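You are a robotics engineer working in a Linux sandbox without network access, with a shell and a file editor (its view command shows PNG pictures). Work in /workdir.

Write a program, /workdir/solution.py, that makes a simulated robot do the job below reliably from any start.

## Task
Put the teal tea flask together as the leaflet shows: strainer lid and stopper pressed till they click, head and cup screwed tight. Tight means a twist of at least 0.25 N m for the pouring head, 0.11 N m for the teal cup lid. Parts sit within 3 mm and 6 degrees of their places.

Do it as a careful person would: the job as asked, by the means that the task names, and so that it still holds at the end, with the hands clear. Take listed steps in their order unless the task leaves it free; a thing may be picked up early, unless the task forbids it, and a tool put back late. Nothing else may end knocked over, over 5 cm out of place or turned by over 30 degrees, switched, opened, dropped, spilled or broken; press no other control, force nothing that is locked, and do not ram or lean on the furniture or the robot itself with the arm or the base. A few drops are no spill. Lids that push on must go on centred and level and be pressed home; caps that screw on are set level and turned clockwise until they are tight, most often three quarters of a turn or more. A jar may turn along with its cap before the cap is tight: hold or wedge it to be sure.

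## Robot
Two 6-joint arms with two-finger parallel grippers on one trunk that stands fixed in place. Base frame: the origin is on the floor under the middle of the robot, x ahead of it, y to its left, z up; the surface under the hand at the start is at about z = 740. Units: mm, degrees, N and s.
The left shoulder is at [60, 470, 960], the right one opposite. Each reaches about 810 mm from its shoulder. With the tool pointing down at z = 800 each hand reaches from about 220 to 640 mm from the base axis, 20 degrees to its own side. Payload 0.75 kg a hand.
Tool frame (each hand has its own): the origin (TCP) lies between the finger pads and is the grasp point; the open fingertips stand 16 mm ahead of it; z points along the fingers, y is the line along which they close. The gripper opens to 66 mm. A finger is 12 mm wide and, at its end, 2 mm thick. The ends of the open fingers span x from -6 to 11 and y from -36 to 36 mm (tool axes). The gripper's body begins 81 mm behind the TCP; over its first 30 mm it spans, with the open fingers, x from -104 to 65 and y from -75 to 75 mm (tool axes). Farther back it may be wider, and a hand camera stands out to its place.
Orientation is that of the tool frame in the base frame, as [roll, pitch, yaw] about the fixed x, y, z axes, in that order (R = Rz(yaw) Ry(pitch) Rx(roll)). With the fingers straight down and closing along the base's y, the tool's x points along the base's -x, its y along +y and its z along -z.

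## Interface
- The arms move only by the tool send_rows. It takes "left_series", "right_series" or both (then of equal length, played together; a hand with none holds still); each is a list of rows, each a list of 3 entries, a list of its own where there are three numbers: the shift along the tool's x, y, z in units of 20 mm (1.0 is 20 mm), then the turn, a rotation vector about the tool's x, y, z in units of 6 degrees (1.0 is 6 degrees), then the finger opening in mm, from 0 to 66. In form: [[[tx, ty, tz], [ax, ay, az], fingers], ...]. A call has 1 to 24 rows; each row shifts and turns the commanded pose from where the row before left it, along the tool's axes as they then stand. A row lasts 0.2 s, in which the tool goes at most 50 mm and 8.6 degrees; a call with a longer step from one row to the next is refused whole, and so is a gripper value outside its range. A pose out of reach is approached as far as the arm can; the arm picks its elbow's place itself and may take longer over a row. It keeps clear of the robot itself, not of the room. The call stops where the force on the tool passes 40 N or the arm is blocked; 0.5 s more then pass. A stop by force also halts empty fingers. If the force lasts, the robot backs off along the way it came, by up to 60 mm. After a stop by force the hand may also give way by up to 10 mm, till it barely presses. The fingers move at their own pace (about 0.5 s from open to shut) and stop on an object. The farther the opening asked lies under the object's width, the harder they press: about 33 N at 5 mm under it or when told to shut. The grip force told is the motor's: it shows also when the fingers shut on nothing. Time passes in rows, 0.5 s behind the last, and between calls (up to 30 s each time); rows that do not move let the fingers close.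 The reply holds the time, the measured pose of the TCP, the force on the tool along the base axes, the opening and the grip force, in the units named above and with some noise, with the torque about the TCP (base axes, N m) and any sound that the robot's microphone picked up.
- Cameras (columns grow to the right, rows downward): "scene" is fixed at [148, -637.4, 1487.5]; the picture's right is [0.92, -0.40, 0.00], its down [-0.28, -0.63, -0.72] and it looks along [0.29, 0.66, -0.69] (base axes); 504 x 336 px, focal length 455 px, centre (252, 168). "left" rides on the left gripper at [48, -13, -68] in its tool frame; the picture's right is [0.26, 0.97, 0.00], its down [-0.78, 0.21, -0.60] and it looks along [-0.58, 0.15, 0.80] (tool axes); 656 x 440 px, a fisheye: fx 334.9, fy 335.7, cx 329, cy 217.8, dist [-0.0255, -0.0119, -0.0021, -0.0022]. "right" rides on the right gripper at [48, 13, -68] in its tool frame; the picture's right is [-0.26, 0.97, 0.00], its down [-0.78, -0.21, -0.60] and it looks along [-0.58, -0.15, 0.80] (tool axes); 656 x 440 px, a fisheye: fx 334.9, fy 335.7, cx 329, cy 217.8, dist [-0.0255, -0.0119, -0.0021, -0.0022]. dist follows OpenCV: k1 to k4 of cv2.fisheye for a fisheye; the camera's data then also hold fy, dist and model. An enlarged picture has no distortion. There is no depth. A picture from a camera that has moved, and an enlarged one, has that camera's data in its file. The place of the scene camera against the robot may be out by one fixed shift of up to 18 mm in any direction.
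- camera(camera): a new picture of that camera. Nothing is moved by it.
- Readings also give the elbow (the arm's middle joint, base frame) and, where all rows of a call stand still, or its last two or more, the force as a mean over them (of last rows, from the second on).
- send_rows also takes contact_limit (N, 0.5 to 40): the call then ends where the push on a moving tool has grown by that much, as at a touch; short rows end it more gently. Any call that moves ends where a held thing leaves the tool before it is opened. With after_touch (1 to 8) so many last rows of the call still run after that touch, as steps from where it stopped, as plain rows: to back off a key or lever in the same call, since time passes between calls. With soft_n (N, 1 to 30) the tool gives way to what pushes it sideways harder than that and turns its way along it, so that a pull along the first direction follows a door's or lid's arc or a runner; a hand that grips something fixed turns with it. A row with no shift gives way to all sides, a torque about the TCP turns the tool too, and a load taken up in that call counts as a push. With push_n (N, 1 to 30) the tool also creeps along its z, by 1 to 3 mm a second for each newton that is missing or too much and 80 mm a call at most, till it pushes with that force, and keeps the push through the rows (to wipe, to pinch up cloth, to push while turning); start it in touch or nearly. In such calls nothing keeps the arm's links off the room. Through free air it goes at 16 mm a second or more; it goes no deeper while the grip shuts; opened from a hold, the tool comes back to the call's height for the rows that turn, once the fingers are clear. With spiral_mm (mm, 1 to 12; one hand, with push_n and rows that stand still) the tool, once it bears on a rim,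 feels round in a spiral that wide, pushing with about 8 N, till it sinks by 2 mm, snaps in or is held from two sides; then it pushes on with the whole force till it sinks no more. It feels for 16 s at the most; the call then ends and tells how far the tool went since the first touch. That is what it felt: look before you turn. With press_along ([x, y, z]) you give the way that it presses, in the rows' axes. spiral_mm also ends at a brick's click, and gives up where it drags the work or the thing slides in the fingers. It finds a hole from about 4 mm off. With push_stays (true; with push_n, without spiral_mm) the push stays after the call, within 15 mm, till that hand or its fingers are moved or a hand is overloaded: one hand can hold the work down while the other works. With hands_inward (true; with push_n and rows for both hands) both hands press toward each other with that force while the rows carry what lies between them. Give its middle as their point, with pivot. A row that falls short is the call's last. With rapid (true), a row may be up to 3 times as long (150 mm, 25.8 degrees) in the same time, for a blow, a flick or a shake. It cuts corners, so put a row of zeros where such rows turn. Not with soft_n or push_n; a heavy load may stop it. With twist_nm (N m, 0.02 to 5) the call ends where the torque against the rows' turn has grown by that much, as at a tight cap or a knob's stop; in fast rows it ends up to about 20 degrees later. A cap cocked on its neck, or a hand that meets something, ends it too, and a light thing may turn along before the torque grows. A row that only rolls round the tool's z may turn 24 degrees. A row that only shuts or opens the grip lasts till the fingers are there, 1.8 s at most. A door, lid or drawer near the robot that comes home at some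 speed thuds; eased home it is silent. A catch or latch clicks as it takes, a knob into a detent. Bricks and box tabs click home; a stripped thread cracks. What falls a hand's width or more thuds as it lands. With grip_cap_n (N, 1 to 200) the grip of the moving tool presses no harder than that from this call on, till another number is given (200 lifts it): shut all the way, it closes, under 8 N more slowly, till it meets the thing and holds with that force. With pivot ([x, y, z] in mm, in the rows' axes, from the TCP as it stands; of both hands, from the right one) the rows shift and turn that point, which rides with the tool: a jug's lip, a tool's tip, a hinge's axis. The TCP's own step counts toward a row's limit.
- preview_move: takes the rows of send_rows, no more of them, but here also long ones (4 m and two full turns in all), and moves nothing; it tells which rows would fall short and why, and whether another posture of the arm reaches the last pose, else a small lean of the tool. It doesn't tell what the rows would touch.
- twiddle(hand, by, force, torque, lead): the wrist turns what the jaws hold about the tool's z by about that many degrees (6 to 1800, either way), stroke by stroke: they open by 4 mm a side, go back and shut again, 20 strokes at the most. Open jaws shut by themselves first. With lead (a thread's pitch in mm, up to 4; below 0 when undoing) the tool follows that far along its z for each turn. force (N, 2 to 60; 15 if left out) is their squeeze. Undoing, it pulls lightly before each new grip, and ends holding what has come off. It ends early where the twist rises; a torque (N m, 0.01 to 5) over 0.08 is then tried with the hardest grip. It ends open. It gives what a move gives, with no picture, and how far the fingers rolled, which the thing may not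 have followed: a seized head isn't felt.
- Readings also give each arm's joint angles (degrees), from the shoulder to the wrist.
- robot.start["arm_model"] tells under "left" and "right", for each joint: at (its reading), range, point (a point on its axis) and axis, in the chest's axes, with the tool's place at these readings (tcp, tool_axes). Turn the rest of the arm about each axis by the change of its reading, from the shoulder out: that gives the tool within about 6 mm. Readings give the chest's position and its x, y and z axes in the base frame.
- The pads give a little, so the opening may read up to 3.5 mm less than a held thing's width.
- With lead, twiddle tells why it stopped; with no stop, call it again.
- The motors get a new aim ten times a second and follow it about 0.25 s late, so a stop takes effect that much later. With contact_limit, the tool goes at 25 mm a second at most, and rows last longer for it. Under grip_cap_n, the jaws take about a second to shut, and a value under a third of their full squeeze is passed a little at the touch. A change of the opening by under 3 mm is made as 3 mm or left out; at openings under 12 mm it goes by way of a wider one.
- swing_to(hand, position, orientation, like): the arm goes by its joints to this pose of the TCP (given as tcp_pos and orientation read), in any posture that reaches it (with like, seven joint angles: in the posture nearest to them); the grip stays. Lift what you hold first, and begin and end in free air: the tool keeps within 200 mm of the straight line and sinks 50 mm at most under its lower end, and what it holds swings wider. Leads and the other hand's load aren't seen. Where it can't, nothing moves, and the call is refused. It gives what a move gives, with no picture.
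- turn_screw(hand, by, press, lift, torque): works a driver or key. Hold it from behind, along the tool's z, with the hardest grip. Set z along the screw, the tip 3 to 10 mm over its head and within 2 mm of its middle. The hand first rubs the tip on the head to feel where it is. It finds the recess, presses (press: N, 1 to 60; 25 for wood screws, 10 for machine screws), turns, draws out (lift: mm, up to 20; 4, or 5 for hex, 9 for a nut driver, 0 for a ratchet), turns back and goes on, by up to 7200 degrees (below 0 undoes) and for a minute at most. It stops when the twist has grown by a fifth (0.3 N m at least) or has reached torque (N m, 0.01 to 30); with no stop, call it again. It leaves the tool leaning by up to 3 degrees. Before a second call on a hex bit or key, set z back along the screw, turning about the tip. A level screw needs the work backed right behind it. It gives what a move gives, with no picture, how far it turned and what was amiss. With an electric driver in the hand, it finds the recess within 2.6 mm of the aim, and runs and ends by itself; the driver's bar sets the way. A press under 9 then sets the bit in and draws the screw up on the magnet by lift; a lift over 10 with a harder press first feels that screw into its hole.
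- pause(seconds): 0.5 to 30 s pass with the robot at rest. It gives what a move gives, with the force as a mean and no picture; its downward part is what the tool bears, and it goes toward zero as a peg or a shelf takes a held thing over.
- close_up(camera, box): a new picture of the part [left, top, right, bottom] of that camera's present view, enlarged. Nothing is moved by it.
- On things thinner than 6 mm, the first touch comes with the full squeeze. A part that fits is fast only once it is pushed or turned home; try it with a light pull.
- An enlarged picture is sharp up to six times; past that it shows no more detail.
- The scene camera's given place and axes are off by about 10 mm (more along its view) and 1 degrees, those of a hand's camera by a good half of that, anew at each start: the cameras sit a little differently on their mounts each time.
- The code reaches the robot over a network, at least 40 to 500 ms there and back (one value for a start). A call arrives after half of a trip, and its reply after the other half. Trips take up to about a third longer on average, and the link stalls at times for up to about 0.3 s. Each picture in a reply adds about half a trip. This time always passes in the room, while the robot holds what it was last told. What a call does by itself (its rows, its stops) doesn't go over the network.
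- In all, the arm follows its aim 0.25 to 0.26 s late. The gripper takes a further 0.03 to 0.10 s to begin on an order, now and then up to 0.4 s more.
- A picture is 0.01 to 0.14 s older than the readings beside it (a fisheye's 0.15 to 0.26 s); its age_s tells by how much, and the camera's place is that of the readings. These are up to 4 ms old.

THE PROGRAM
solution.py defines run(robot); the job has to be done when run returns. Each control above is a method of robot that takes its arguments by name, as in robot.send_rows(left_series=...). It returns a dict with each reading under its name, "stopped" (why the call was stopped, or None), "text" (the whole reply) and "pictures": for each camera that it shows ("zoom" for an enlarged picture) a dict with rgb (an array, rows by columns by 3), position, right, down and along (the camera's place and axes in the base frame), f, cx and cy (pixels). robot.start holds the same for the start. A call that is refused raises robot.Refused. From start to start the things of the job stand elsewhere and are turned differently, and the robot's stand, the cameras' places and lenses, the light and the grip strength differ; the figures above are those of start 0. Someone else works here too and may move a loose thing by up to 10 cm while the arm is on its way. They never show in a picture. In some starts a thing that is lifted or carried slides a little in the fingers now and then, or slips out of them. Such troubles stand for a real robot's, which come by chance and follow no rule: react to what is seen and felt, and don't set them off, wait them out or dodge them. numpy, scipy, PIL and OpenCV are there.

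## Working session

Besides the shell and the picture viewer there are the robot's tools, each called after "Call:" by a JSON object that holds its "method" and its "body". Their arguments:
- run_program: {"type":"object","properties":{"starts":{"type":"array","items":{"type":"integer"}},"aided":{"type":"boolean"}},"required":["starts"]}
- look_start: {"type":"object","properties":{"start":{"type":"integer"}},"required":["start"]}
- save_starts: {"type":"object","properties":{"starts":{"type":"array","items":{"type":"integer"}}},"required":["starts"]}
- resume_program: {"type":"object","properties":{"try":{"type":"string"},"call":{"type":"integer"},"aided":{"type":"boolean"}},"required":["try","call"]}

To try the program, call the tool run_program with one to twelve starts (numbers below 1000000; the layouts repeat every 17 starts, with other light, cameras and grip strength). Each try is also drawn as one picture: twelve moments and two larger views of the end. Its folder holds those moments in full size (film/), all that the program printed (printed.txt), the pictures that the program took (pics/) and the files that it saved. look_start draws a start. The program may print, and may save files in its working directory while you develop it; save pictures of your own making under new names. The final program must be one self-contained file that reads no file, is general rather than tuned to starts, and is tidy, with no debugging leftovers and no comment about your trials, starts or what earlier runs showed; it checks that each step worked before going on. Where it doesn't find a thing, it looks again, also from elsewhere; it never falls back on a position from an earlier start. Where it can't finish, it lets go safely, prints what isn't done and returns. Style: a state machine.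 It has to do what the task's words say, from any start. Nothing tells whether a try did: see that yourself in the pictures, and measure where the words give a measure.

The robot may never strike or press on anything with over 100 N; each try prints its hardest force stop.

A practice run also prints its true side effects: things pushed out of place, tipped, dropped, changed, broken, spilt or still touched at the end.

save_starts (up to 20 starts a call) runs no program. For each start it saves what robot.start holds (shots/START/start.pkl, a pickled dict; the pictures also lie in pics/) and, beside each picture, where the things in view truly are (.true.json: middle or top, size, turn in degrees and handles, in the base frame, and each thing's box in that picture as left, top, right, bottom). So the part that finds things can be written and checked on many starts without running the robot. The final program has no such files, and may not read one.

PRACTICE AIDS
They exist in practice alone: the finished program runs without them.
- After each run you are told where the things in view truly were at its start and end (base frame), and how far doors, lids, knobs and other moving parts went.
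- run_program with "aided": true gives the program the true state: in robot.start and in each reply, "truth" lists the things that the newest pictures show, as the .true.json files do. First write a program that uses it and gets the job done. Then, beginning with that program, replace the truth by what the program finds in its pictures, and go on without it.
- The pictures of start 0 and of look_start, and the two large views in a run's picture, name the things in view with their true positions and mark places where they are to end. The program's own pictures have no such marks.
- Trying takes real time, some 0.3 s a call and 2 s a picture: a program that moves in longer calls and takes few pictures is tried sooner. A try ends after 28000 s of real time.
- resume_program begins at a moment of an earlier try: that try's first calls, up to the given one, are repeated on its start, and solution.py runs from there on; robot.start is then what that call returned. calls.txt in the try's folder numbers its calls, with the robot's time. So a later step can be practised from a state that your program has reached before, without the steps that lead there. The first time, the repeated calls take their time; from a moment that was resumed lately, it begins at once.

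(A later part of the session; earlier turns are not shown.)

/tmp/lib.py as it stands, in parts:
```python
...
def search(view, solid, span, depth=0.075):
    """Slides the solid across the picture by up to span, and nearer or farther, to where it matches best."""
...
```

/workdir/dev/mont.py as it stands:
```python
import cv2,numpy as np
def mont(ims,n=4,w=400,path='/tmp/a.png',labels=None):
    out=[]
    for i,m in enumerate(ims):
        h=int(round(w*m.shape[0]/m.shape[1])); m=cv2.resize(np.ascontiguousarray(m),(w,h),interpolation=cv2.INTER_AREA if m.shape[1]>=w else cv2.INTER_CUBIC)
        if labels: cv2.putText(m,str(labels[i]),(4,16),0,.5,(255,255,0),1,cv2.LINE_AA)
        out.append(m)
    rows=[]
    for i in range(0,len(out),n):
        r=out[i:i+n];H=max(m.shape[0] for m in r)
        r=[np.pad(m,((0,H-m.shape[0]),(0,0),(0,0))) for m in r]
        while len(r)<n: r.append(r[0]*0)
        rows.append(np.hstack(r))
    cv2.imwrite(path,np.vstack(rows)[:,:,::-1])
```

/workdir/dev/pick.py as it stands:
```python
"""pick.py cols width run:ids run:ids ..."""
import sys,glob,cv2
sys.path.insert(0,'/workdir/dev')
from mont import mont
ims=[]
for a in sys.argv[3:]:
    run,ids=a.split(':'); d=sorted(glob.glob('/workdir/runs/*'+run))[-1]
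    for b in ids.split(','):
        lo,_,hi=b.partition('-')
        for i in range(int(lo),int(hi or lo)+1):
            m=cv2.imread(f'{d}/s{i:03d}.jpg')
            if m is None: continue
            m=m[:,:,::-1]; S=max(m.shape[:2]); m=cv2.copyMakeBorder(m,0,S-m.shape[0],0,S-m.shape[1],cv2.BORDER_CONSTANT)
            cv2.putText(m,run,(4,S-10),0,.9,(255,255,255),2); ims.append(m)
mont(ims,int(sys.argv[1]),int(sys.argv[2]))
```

View /tmp/a.png

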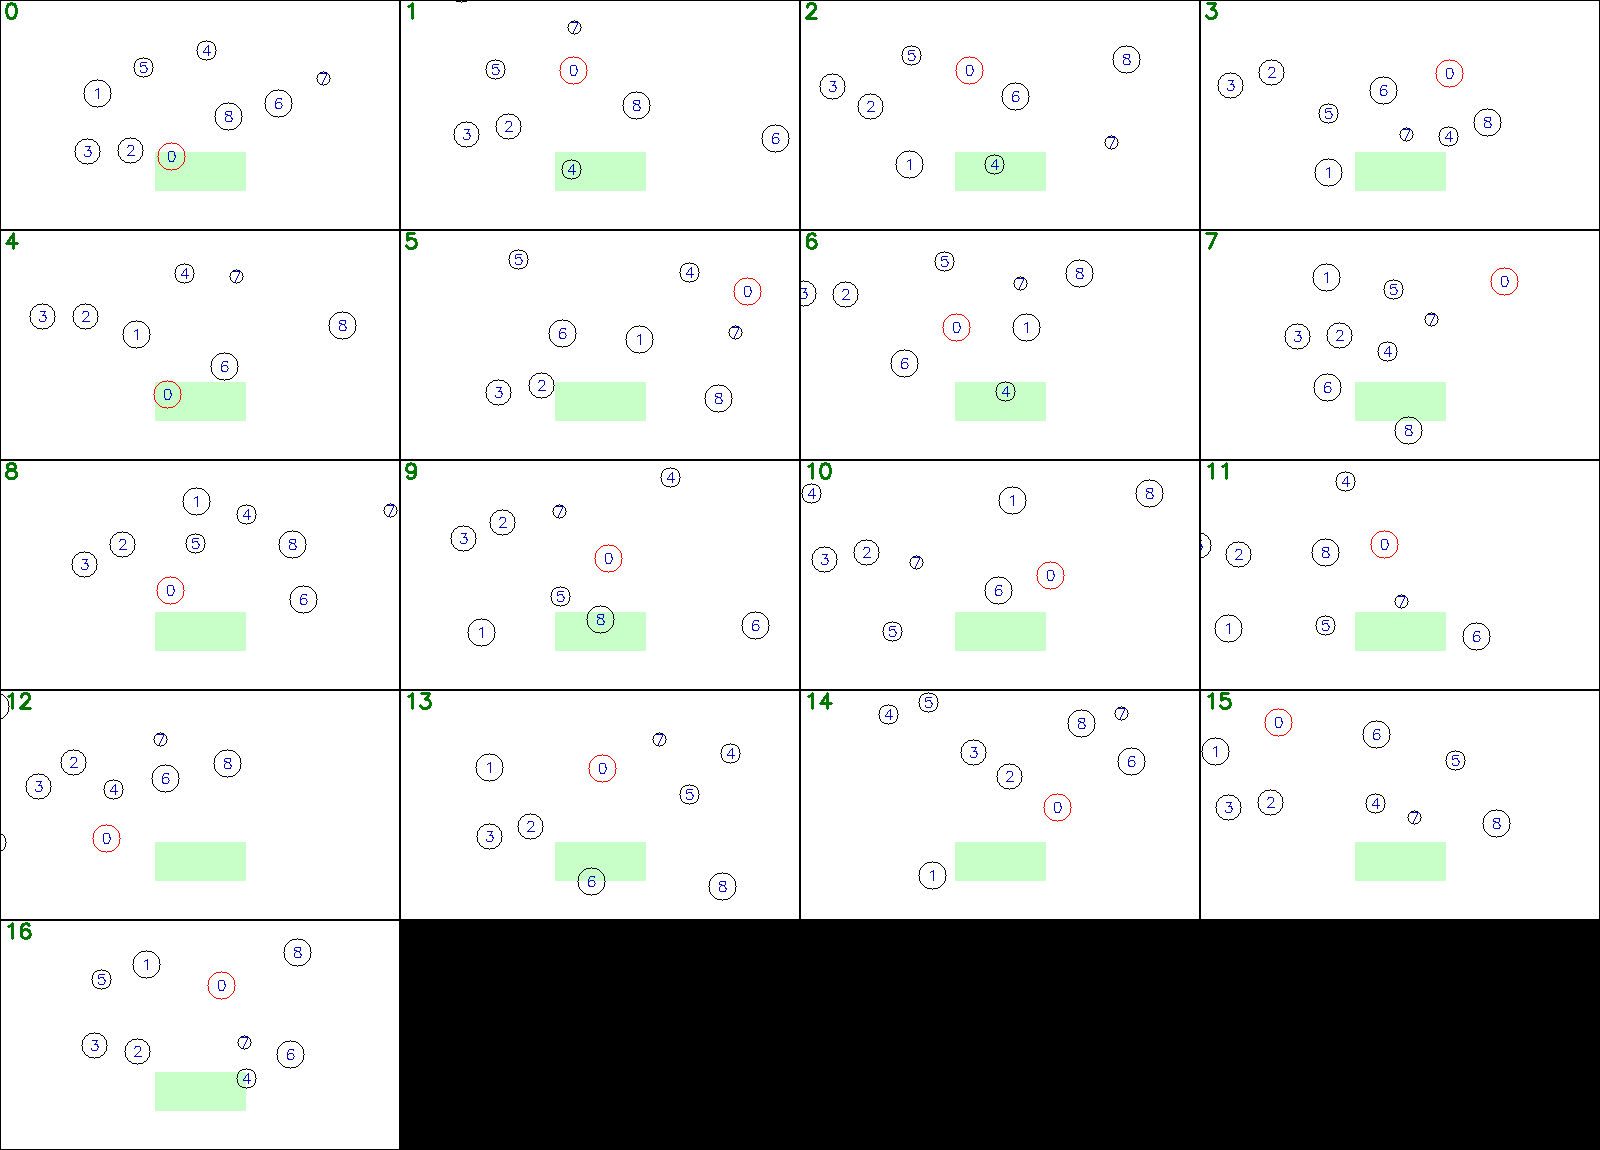

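```bash
cd /workdir && cp -r src dev/src_v4 && python3 - <<'E'
import glob,re
for d in sorted(glob.glob('runs/02[56]_*')):
    step=''; out=[]
    for l in open(d+'/log.txt'):
        m=re.search(r"== \['(.*)'\]",l)
        if m: step=m.group(1)
        if step in('orange seal','carry ring'):
            m=re.search(r'inspect \[.*?\] [\d.]+ \[(.*?)\] tilt ([\d.]+) ([\d.]+)',l)
            if m: out.append('%s z%.1f t%.0f'%(step[0],float(m.group(1).split()[2]),float(m.group(2))))
            m=re.search(r'lowered ([\d.]+) \[(.*?)\]',l)
            if m and step=='carry ring': out.append('(%s: %s)'%(m.group(1)[:3],' '.join('%.1f'%float(x) for x in m.group(2).split())))
            m=re.search(r'pitch (\d+)',l)
            if m: out.append('p'+m.group(1))
    print(d[5:],' '.join(out[:14]))
E
```

```text
025_start1 p0 o z-0.4 t0 p0 (114: 0.4 -0.4 1.4) (103: 0.4 0.0 1.7) c z0.1 t0
025_start10 p9 o z15.3 t12 p9 (114: 0.1 0.2 1.7) (103: 0.1 -0.4 1.8) c z0.4 t0
025_start11 p0 o z-0.6 t0 p0 (114: 0.0 -0.5 3.9) (103: 0.6 -1.6 3.8) c z-0.2 t0
025_start13 p18 p18 p18 p18 p18
025_start2 p9 o z-0.3 t0 p9 (114: 0.4 -0.1 2.7) (103: 0.8 -0.1 1.2) c z0.1 t0
025_start3 p0 o z-0.8 t0 p0 (114: 0.1 0.0 2.4) (103: 0.8 -0.7 2.1) c z-0.4 t0
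025_start4 p0 o z-0.6 t0 p0 (114: 0.0 -0.8 1.3) (103: 0.5 -0.9 1.7) c z-0.1 t0
025_start5 p0 o z-0.4 t0 p0 (114: -0.1 -0.0 0.6) (103: 0.1 -0.1 1.2) c z0.1 t0
025_start6 p0 o z-0.1 t0 p0 (114: 0.1 -0.5 0.6) (103: 0.6 -0.8 1.5) c z-0.1 t0
025_start7 
025_start8 p0 o z-0.4 t1 p0 (114: 0.3 -0.5 -0.4) (103: 1.2 -0.7 -0.5) c z0.1 t1
025_start9 
026_start0 p0 o z-0.3 t0 p0 (114: -0.1 0.6 -0.1) (103: 0.2 -0.6 1.8) c z0.1 t0
026_start12 
026_start13 p18 o z-0.6 t0 p18 (114: 0.2 0.0 1.9) (103: 0.6 -0.3 2.2) c z-0.1 t0
026_start14 p9 o z-0.5 t1 p36 (114: 0.3 -0.1 1.9) (103: 1.6 0.8 3.1) c z0.0 t0
026_start15 p0 o z-0.4 t1 p0 (114: 0.2 -0.7 0.9) (103: 0.6 -0.4 1.9) c z0.1 t1
026_start16 p0 o z-0.4 t0 p0 (114: 0.4 -0.3 3.1) (103: 0.3 -0.4 1.3) c z0.0 t0
026_start20 p0 o z-0.5 t1 p0 (114: 0.6 -1.0 3.1) (103: 1.3 -2.8 9.4) c z15.4 t15 p27
026_start24 p27 o z-0.6 t0 p27 (114: 0.6 -0.2 1.4) (103: 0.6 -0.2 3.4) c z-0.2 t0
026_start26 p36 o z-0.4 t0 p36 (114: 1.7 -1.5 7.5)
026_start30 
026_start7 p27 o z9.7 t34 o z10.7 t19 o z11.0 t20 o z9.1 t33 o z11.0 t21
026_start9 p36 o z34.2 t1
```

```bash
cd /workdir && grep -H "hooked \[" runs/02[56]_*/log.txt | sed 's/runs.//;s/.log.txt//' ; grep -A28 "carry ring'\]" runs/026_start20/log.txt | head -5; grep -n -B12 -A4 "lowered 114" runs/026_start20/log.txt | cut -c1-150
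```

```text
025_start1: 404    hooked [ -0.54  -0.88 121.75] [ 0.91  0.39 -0.12]
025_start10: 524    hooked [ -0.39  -1.09 121.35] [ 0.92  0.37 -0.13]
025_start11: 350    hooked [ -0.74  -0.51 121.28] [ 0.89  0.43 -0.13]
025_start2: 362    hooked [ -0.4   -0.63 120.86] [ 0.92  0.37 -0.13]
025_start3: 382    hooked [ -0.4   -0.83 121.6 ] [ 0.89  0.43 -0.13]
025_start4: 321    hooked [ -0.32  -1.6  121.17] [ 0.88  0.47 -0.13]
025_start5: 353    hooked [ -0.57   0.18 120.54] [ 0.89  0.43 -0.12]
025_start6: 416    hooked [  0.09  -1.82 119.59] [ 0.87  0.48 -0.13]
025_start8: 442    hooked [ -0.51  -0.05 120.52] [ 0.88  0.46 -0.13]
026_start0: 483    hooked [ -0.03  -0.13 120.04] [ 0.89  0.44 -0.12]
026_start13: 539    hooked [ -1.16  -1.47 120.  ] [ 0.82  0.55 -0.14]
026_start14: 427    hooked [ -0.39   0.95 119.98] [ 0.86 -0.5  -0.14]
026_start15: 452    hooked [ -0.71  -1.07 120.7 ] [ 0.83  0.54 -0.13]
026_start16: 418    hooked [ -0.35  -0.69 120.9 ] [ 0.88  0.46 -0.13]
026_start20: 404    hooked [ -1.45  -1.86 121.24] [ 0.89  0.43 -0.14]
026_start24: 591    hooked [ -0.84   0.28 120.15] [ 0.9   0.41 -0.15]
026_start26: 439    hooked [  0.16  -0.62 121.7 ] [ 0.81  0.57 -0.14]
026_start7: 429    hooked [ -0.42  -0.29 119.65] [ 0.9   0.4  -0.15]
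026_start9: 400    hooked [ -0.43  -1.61 121.88] [ 0.81  0.56 -0.18]
 417 == ['carry ring']
 417 -- call 136 take
 417    grip carry ring left score 29 yaw -50 pitch 0
 428       [pic 20] 0.86
 429    loop 108.0 0.37
104- 463    note flask body score 0.83 [-0.02 -0.05 -0.39 -0.07 -0.21] [279.05  18.61 739.45] 0.12
105- 475       [pic 24] held 0.90
106- 475    held 0.90 [ 4.    0.06 16.53] [-0.  0. -1.] 54.3 moved [ 0.6   0.23 -0.4 ]
107- 478       [pic 25] check 0.71
108- 478    check 0.71 [0.26 0.71 0.2 ] 488
109- 481       settle [-0.34  0.67 -2.21  0.11  0.17  0.09]
110- 485       settle [-0.27  0.44 -0.39  0.03  0.04  0.03]
111- 488       settle [ 0.13 -0.67  1.62 -0.09 -0.02  0.02]
112- 491       settle [ 0.65 -1.39  1.6  -0.32 -0.13  0.03]
113- 494       settle [ 0.25 -0.64  1.71 -0.2  -0.07  0.03]
114- 497       settle [ 0.12 -0.28  1.71 -0.13 -0.04  0.03]
115- 497 -- call 165 insert
116: 502    lowered 114.0 [ 0.61 -1.03  3.09] [ 2.75 -4.77  3.02] 54.3
117- 510    lowered 103.0 [ 1.32 -2.76  9.37] [0.16 0.74 5.71] 54.3
118- 516 -- call 169 inspect
119- 528       [pic 26] inspect 0.72 0.59
120- 528    inspect [279.53  19.14 739.44] 0.72 [-0.04  1.23 15.41] tilt 15.1 0.59 False
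```

```bash
cd /workdir && for r in 026_start9 026_start7 026_start0; do echo $r; sed -n "/orange seal'\]/,/inspect \[/p" runs/$r/log.txt | grep -v "pic \|settle" | cut -c1-150 | head -24; done; python3 dev/pick.py 4 400 026_start9:14-21
```

```text
026_start9
 324 == ['orange seal']
 324 -- call 100 take
 324    grip orange seal left score 2 yaw -30 pitch 36
 334    note orange seal score 0.97 [-0.21 -0.    0.43 -0.03 -0.03] [523.78 197.82 752.78] 0.21
 347    gripped 3.5 13.3 [ 5.33 24.69 19.88] [-0.59 -0.01 -0.81]
 351 -- call 114 align
 364    held 0.89 [ 7.28 24.26 16.35] [-0.58 -0.06 -0.81] 3.5 moved [-2.73  3.08  1.48]
 367    note flask body score 0.96 [ 0.06 -0.16 -0.74 -0.53 -0.21] [460.5  -97.98 738.56] 0.3
 370 -- call 121 hook
 375    held 0.94 [ 7.12 24.29 16.46] [-0.58 -0.06 -0.81] 3.5 moved [-0.78 -0.02 -0.07]
 377    check 0.94 [-0.43 -0.77  1.56] 469
 387    held 0.89 [ 6.64 24.27 16.26] [-0.57 -0.08 -0.82] 3.4 moved [-0.59 -0.15  0.14]
 387    hook bend 1.19
 400    hooked [ -0.43  -1.61 121.88] [ 0.81  0.56 -0.18]
 410 -- call 134 inspect
 420    HEARD thud, thud
 432    inspect [468.69 -75.69 731.16] 0.01 [-5.91  1.43 34.21] tilt 0.68 0.04 False
026_start7
 326 == ['orange seal']
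 326 -- call 100 take
 326    grip orange seal left score 3 yaw -120 pitch 27
 339    note orange seal score 0.94 [ 0.18  0.3  -0.11 -0.    0.01] [442.58 122.29 751.71] 0.09
 349    gripped 3.5 10.4 [ 5.3  25.38 19.14] [-0.45 -0.01 -0.89]
 354 -- call 112 align
 369    held 0.94 [ 6.14 24.25 17.8 ] [-0.42 -0.04 -0.91] 3.5 moved [-1.43  2.28  0.37]
 371    note flask body score 0.91 [ 0.01 -0.06 -0.29  0.19 -0.2 ] [ 338.11 -136.01  739.45] 0.15
 376 -- call 119 hook
 381    held 0.92 [ 6.11 24.18 17.71] [-0.42 -0.04 -0.91] 3.5 moved [-0.41  1.56 -0.57]
 383    check 0.86 [0.28 0.31 0.13] 546
 405    held 0.89 [ 5.52 24.15 17.3 ] [-0.41 -0.06 -0.91] 3.5 moved [-0.12  0.92  0.37]
 405    hook bend 1.62
 429    hooked [ -0.42  -0.29 119.65] [ 0.9   0.4  -0.15]
 437 -- call 138 inspect
 454    inspect [ 338.29 -138.32  739.08] 0.79 [0.86 5.64 9.66] tilt 33.66 0.44 False
026_start0
 393 == ['orange seal']
 393 -- call 120 take
 393    grip orange seal left score 26 yaw 30 pitch 0
 403    note orange seal score 0.92 [ 0.44 -0.25 -0.62  0.07  0.04] [350.39 137.02 751.27] 0.37
 418    gripped 3.9 14.5 [ 2.84 25.02 16.77] [-0.01 -0.   -1.  ]
 422 -- call 131 align
 437    held 0.93 [ 3.22 23.73 17.65] [-0.01 -0.   -1.  ] 3.9 moved [-0.18 -0.26 -1.14]
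 440    note flask body score 0.92 [ 0.01  0.12  1.02 -0.13  1.11] [280.07  19.24 741.29] 0.53
 448 -- call 138 hook
 455    held 0.93 [ 3.23 23.75 17.69] [-0.01 -0.   -1.  ] 3.7 moved [ 0.52 -0.49 -0.04]
 458    check 0.79 [0.07 0.2  0.29] 439
 466    held 0.95 [ 3.24 23.75 17.68] [-0.01 -0.   -1.  ] 3.7 moved [ 0.77 -0.45 -0.05]
 466    hook bend 0.03
 483    hooked [ -0.03  -0.13 120.04] [ 0.89  0.44 -0.12]
 491 -- call 151 inspect
 499    inspect [279.93  19.2  740.99] 0.82 [-0.07 -0.55 -0.35] tilt 0.49 0.94 False[ WARN:0@0.060] global loadsave.cpp:275 findDecoder imread_('/workdir/runs/026_start9/s020.jpg'): can't open/read file: check file path/integrity
[ WARN:0@0.060] global loadsave.cpp:275 findDecoder imread_('/workdir/runs/026_start9/s021.jpg'): can't open/read file: check file path/integrity
```

View /tmp/a.png

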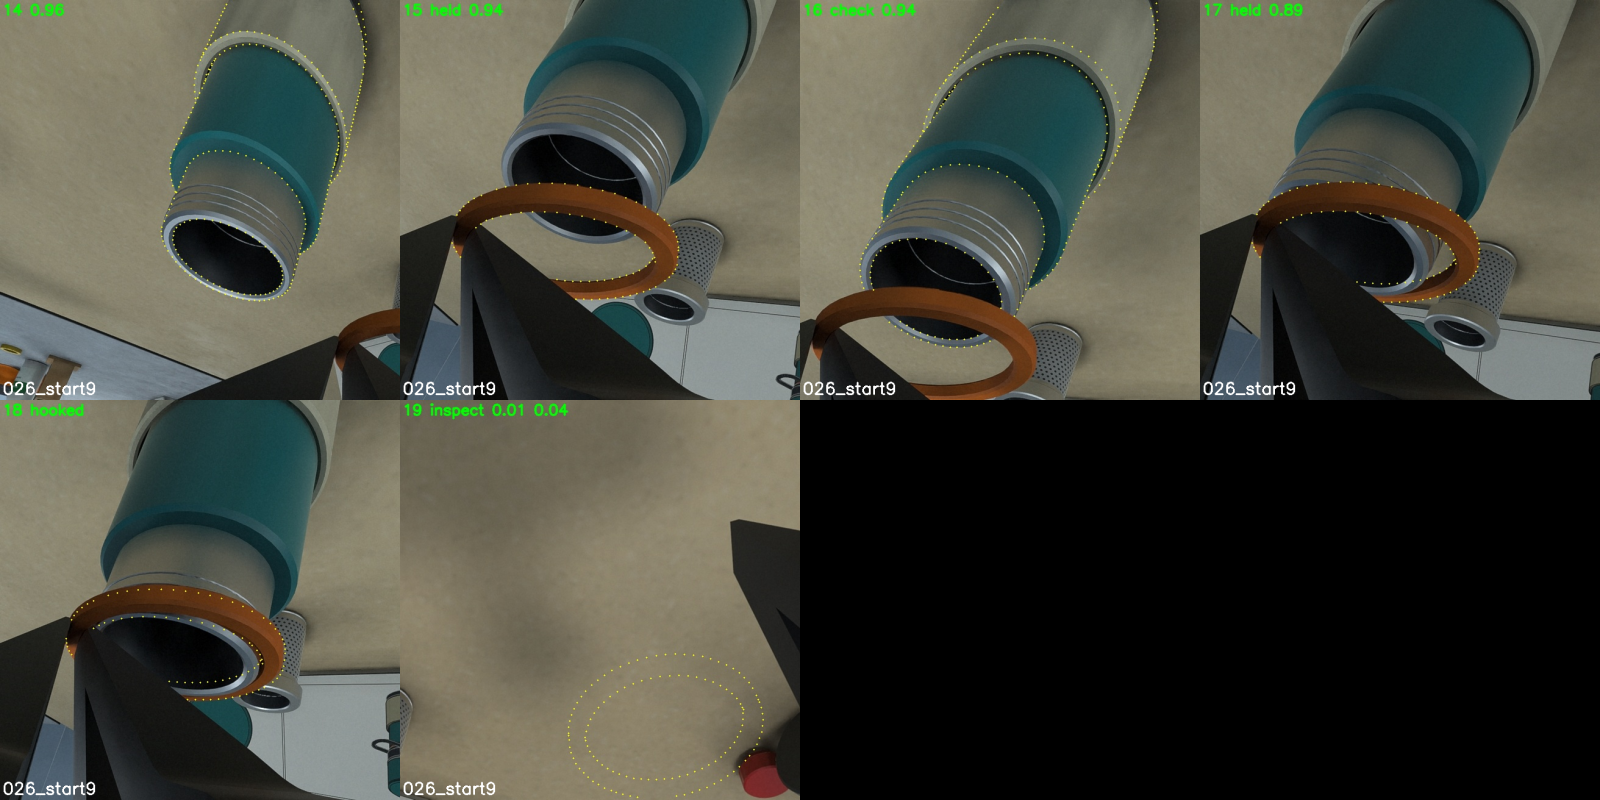

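```bash
cd /workdir && sed -n 1,40p runs/026_start30/log.txt | grep -v "settle" | cut -c1-220; grep -n "stop\|thud" runs/026_start30/calls.txt | head; sed -n 52,66p runs/026_start30/calls.txt | cut -c1-200; python3 - <<'E'
import glob,re,ast,numpy as np
for d in sorted(glob.glob('/workdir/runs/02[56]_*')):
    S=[ast.literal_eval(l.split('survey ',1)[1]) for l in open(d+'/log.txt') if re.search(r'\d survey \{',l)]
    for a,b in zip(S,S[1:]):
        for k in b:
            if k in a and np.hypot(a[k][1]-b[k][1],a[k][2]-b[k][2])>15 and k!='flask body': print(d[-12:],k,a[k],b[k],round(np.hypot(a[k][1]-b[k][1],a[k][2]-b[k][2])),'nearest',min(round(np.hypot(b[k][1]-v[1],b[k][2]-v[2])) for n,v in b.items() if n!=k))
E
```

```text
   0 -- call 0 prepare
  14 -- call 10 survey
 108 survey {'strainer lid': (5, 442.0, -177.0), 'red stopper': (4, 554.0, -118.0), 'orange seal': (4, 381.0, 139.0), 'carry ring': (4, 361.0, 222.0), 'pouring head': (3, 269.0, 20.0), 'cup lid': (2, 260.0, -243.0), 'gri
 108 -- call 38 plan
 173 station [400. -40. 740.] -41.99 [array([-0.52,  0.21, -0.19,  1.17, -0.76, -4.65,  0.01, -0.04,  0.03,  0.04,  0.19]), array([-0.75,  0.04,  0.13,  1.21,  0.49, -5.11, -0.06,  0.01, -0.01, -0.08,  0.18])]
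 173 -- call 38 take
 173    grip flask body right score 23 yaw 50 pitch 27
 189       [pic 1] 0.95
 189    note flask body score 0.95 [-0.37 -0.35 -0.28 -0.82 -0.24] [495.26  -5.55 738.58] 0.59
 194       [pic 2] 0.98
 198    gripped 41.5 33.2 [ 52.85   0.43 115.75] [-0.45  0.   -0.89]
 201    STOP right stopped in row 9 (right hand): the held thing left the tool; the commanded pose is now the measured one [-0.68 -0.13 -3.78] 0.0
 201 TROUBLE the right arm was stopped in row 9 (right hand): the held thing left the tool; the commanded pose is now the measured one
 201 -- call 48 recover
 204 TROUBLE the right hand has fallen short of its place
 204 -- call 51 recover
 207 -- call 53 survey
 274 survey {'strainer lid': (5, 441.0, -179.0), 'leaf basket': (4, 522.0, -263.0), 'grip sleeve': (4, 499.0, 219.0), 'orange seal': (4, 381.0, 137.0), 'cup lid': (2, 258.0, -245.0), 'carry ring': (2, 361.0, 219.0), 'pou
 335 survey {'orange seal': (8, 381.0, 136.0), 'strainer lid': (7, 441.0, -181.0), 'red stopper': (6, 521.0, -231.0), 'grip sleeve': (7, 499.0, 218.0), 'carry ring': (5, 361.0, 218.0), 'cup lid': (4, 257.0, -246.0), 'pou
 335 TROUBLE not found: flask body, leaf basket
 335 -- call 103 recover
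 335 -- call 103 survey
 404 survey {'strainer lid': (5, 441.0, -180.0), 'orange seal': (4, 380.0, 136.0), 'carry ring': (4, 361.0, 219.0), 'pouring head': (4, 268.0, 17.0), 'leaf basket': (3, 522.0, -263.0), 'grip sleeve': (3, 499.0, 219.0), '
 468 survey {'strainer lid': (10, 441.0, -181.0), 'orange seal': (7, 381.0, 136.0), 'pouring head': (8, 268.0, 17.0), 'red stopper': (6, 521.0, -230.0), 'grip sleeve': (7, 499.0, 218.0), 'carry ring': (5, 361.0, 218.0), 
 468 TROUBLE not found: flask body, leaf basket
 468 -- call 153 recover
 468 -- call 153 survey
 547 survey {'orange seal': (5, 381.0, 136.0), 'strainer lid': (5, 441.0, -181.0), 'cup lid': (3, 257.0, -247.0), 'red stopper': (3, 521.0, -231.0), 'grip sleeve': (4, 499.0, 218.0), 'carry ring': (3, 361.0, 218.0), 'pou
 618 survey {'orange seal': (9, 381.0, 135.0), 'strainer lid': (8, 441.0, -182.0), 'red stopper': (7, 521.0, -232.0), 'grip sleeve': (7, 499.0, 218.0), 'cup lid': (5, 257.0, -247.0), 'pouring head': (5, 268.0, 17.0), 'ca
 618 TROUBLE not found: flask body, leaf basket
 618 -- call 203 recover
 618 -- call 203 report
52 92.6 s send_rows
53 94.6 s swing_to
54 95.4 s send_rows
55 97.1 s swing_to
56 98.1 s send_rows
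57 98.2 s camera
58 100.9 s swing_to
59 101.9 s send_rows
60 102.0 s camera
61 107.2 s swing_to
62 108.3 s send_rows
63 108.4 s camera
64 111.5 s swing_to
65 112.5 s send_rows
66 112.6 s camera
/025_start10 grip sleeve (7, 570.0, -20.0) (3, 537.0, -70.0) 60 nearest 168
/025_start11 leaf basket (3, 606.0, 101.0) (4, 613.0, 183.0) 82 nearest 158
s/025_start6 grip sleeve (3, 452.0, -52.0) (2, 482.0, 12.0) 71 nearest 79
s/025_start8 grip sleeve (3, 577.0, -2.0) (3, 550.0, 49.0) 58 nearest 73
/026_start13 grip sleeve (3, 499.0, 221.0) (4, 537.0, 129.0) 100 nearest 156
/026_start20 carry ring (2, 480.0, 337.0) (1, 290.0, 103.0) 301 nearest 85
/026_start20 carry ring (1, 290.0, 103.0) (1, 189.0, 104.0) 101 nearest 124
/026_start20 carry ring (1, 189.0, 104.0) (1, 290.0, 99.0) 101 nearest 81
/026_start20 carry ring (1, 290.0, 99.0) (1, 193.0, 107.0) 97 nearest 123
/026_start20 carry ring (1, 193.0, 107.0) (1, 292.0, 107.0) 99 nearest 89
/026_start20 carry ring (1, 291.0, 102.0) (1, 189.0, 103.0) 102 nearest 124
/026_start24 grip sleeve (4, 560.0, 149.0) (3, 360.0, -43.0) 277 nearest 85
```

```bash
cd /workdir && python3 - <<'E'
import glob,re,numpy as np,collections
D=collections.defaultdict(list)
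for d in sorted(glob.glob('/workdir/runs/02[56]_*')):
    step=''
    for l in open(d+'/log.txt'):
        m=re.search(r"== \['(.*)'\]",l)
        if m: step=m.group(1)
        m=re.search(r'  check ([\d.]+) \[(.*)\] (\d+)',l)
        if m:
            v=np.array(m.group(2).split(),float); D[step].append((float(m.group(1)),np.hypot(*v[:2]),abs(v[2]),int(m.group(3))))
for k,v in D.items():
    v=np.array(v); print(k,len(v),'score min %.2f'%v[:,0].min(),'xy med %.2f max %.2f'%(np.median(v[:,1]),v[:,1].max()),'z max %.1f'%v[:,2].max(),'n min',v[:,3].min())
D=collections.defaultdict(list)
for d in sorted(glob.glob('/workdir/runs/02[56]_*')):
    step=''
    for l in open(d+'/log.txt'):
        m=re.search(r"== \['(.*)'\]",l)
        if m: step=m.group(1)
        m=re.search(r'lowered ([\d.]+) \[(.*?)\]',l)
        if m:
            v=np.array(m.group(2).split(),float); D[step,m.group(1)].append((np.hypot(*v[:2]),v[2]))
for k,v in D.items():
    v=np.array(v); print(k,len(v),'xy med %.2f max %.2f'%(np.median(v[:,0]),v[:,0].max()),'z',np.percentile(v[:,1],[0,25,50,75,100]).round(1))
E
```

```text
grip sleeve 12 score min 0.81 xy med 0.29 max 0.79 z max 0.6 n min 76.0
orange seal 10 score min 0.79 xy med 0.39 max 0.88 z max 1.6 n min 384.0
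carry ring 8 score min 0.63 xy med 0.72 max 1.29 z max 1.1 n min 314.0
leaf basket 6 score min 0.62 xy med 0.29 max 1.06 z max 0.5 n min 219.0
strainer lid 6 score min 0.65 xy med 0.71 max 1.48 z max 0.6 n min 410.0
pouring head 6 score min 0.66 xy med 0.79 max 1.50 z max 8.4 n min 195.0
red stopper 6 score min 0.84 xy med 0.11 max 0.69 z max 0.7 n min 243.0
cup lid 6 score min 0.79 xy med 0.29 max 0.50 z max 0.3 n min 97.0
('grip sleeve', '90.0') 24 xy med 0.65 max 3.50 z [0.3 1.  1.6 2.4 6.9]
('grip sleeve', '69.75') 23 xy med 0.53 max 1.38 z [-0.2  1.3  2.2  2.5  4.4]
('grip sleeve', '49.5') 23 xy med 0.74 max 1.65 z [0.4 1.4 2.  2.7 4.3]
('grip sleeve', '29.25') 23 xy med 0.87 max 2.71 z [-1.   1.   1.5  2.3  3.2]
('grip sleeve', '9.0') 23 xy med 0.95 max 2.76 z [1.1 1.6 1.9 2.5 4.1]
('carry ring', '114.0') 17 xy med 0.54 max 2.26 z [-0.4  1.   1.7  2.7  7.5]
('carry ring', '103.0') 16 xy med 0.77 max 3.06 z [-0.5  1.5  1.8  2.4  9.4]
('leaf basket', '114.0') 15 xy med 0.76 max 1.08 z [-2.2  0.8  1.6  1.9  2.5]
('leaf basket', '93.25') 15 xy med 0.55 max 1.84 z [-1.9  0.5  1.3  1.5  3.1]
('leaf basket', '72.5') 15 xy med 1.23 max 3.15 z [1.4 1.9 2.1 2.4 3.8]
('strainer lid', '127.5') 15 xy med 0.80 max 2.26 z [1.4 2.  2.2 2.9 5.1]
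('pouring head', '124.0') 15 xy med 0.64 max 1.17 z [-0.2  0.4  0.8  1.3  2.1]
('pouring head', '113.5') 15 xy med 1.06 max 1.42 z [1.9 2.4 2.6 2.6 3. ]
('red stopper', '151.5') 15 xy med 0.83 max 1.40 z [1.5 2.3 2.7 3.7 5.1]
('cup lid', '148.5') 15 xy med 0.68 max 1.30 z [-1.2  0.4  0.9  1.5  2.5]
('cup lid', '129.0') 15 xy med 1.16 max 1.85 z [1.6 2.2 2.5 2.6 3.9]
```

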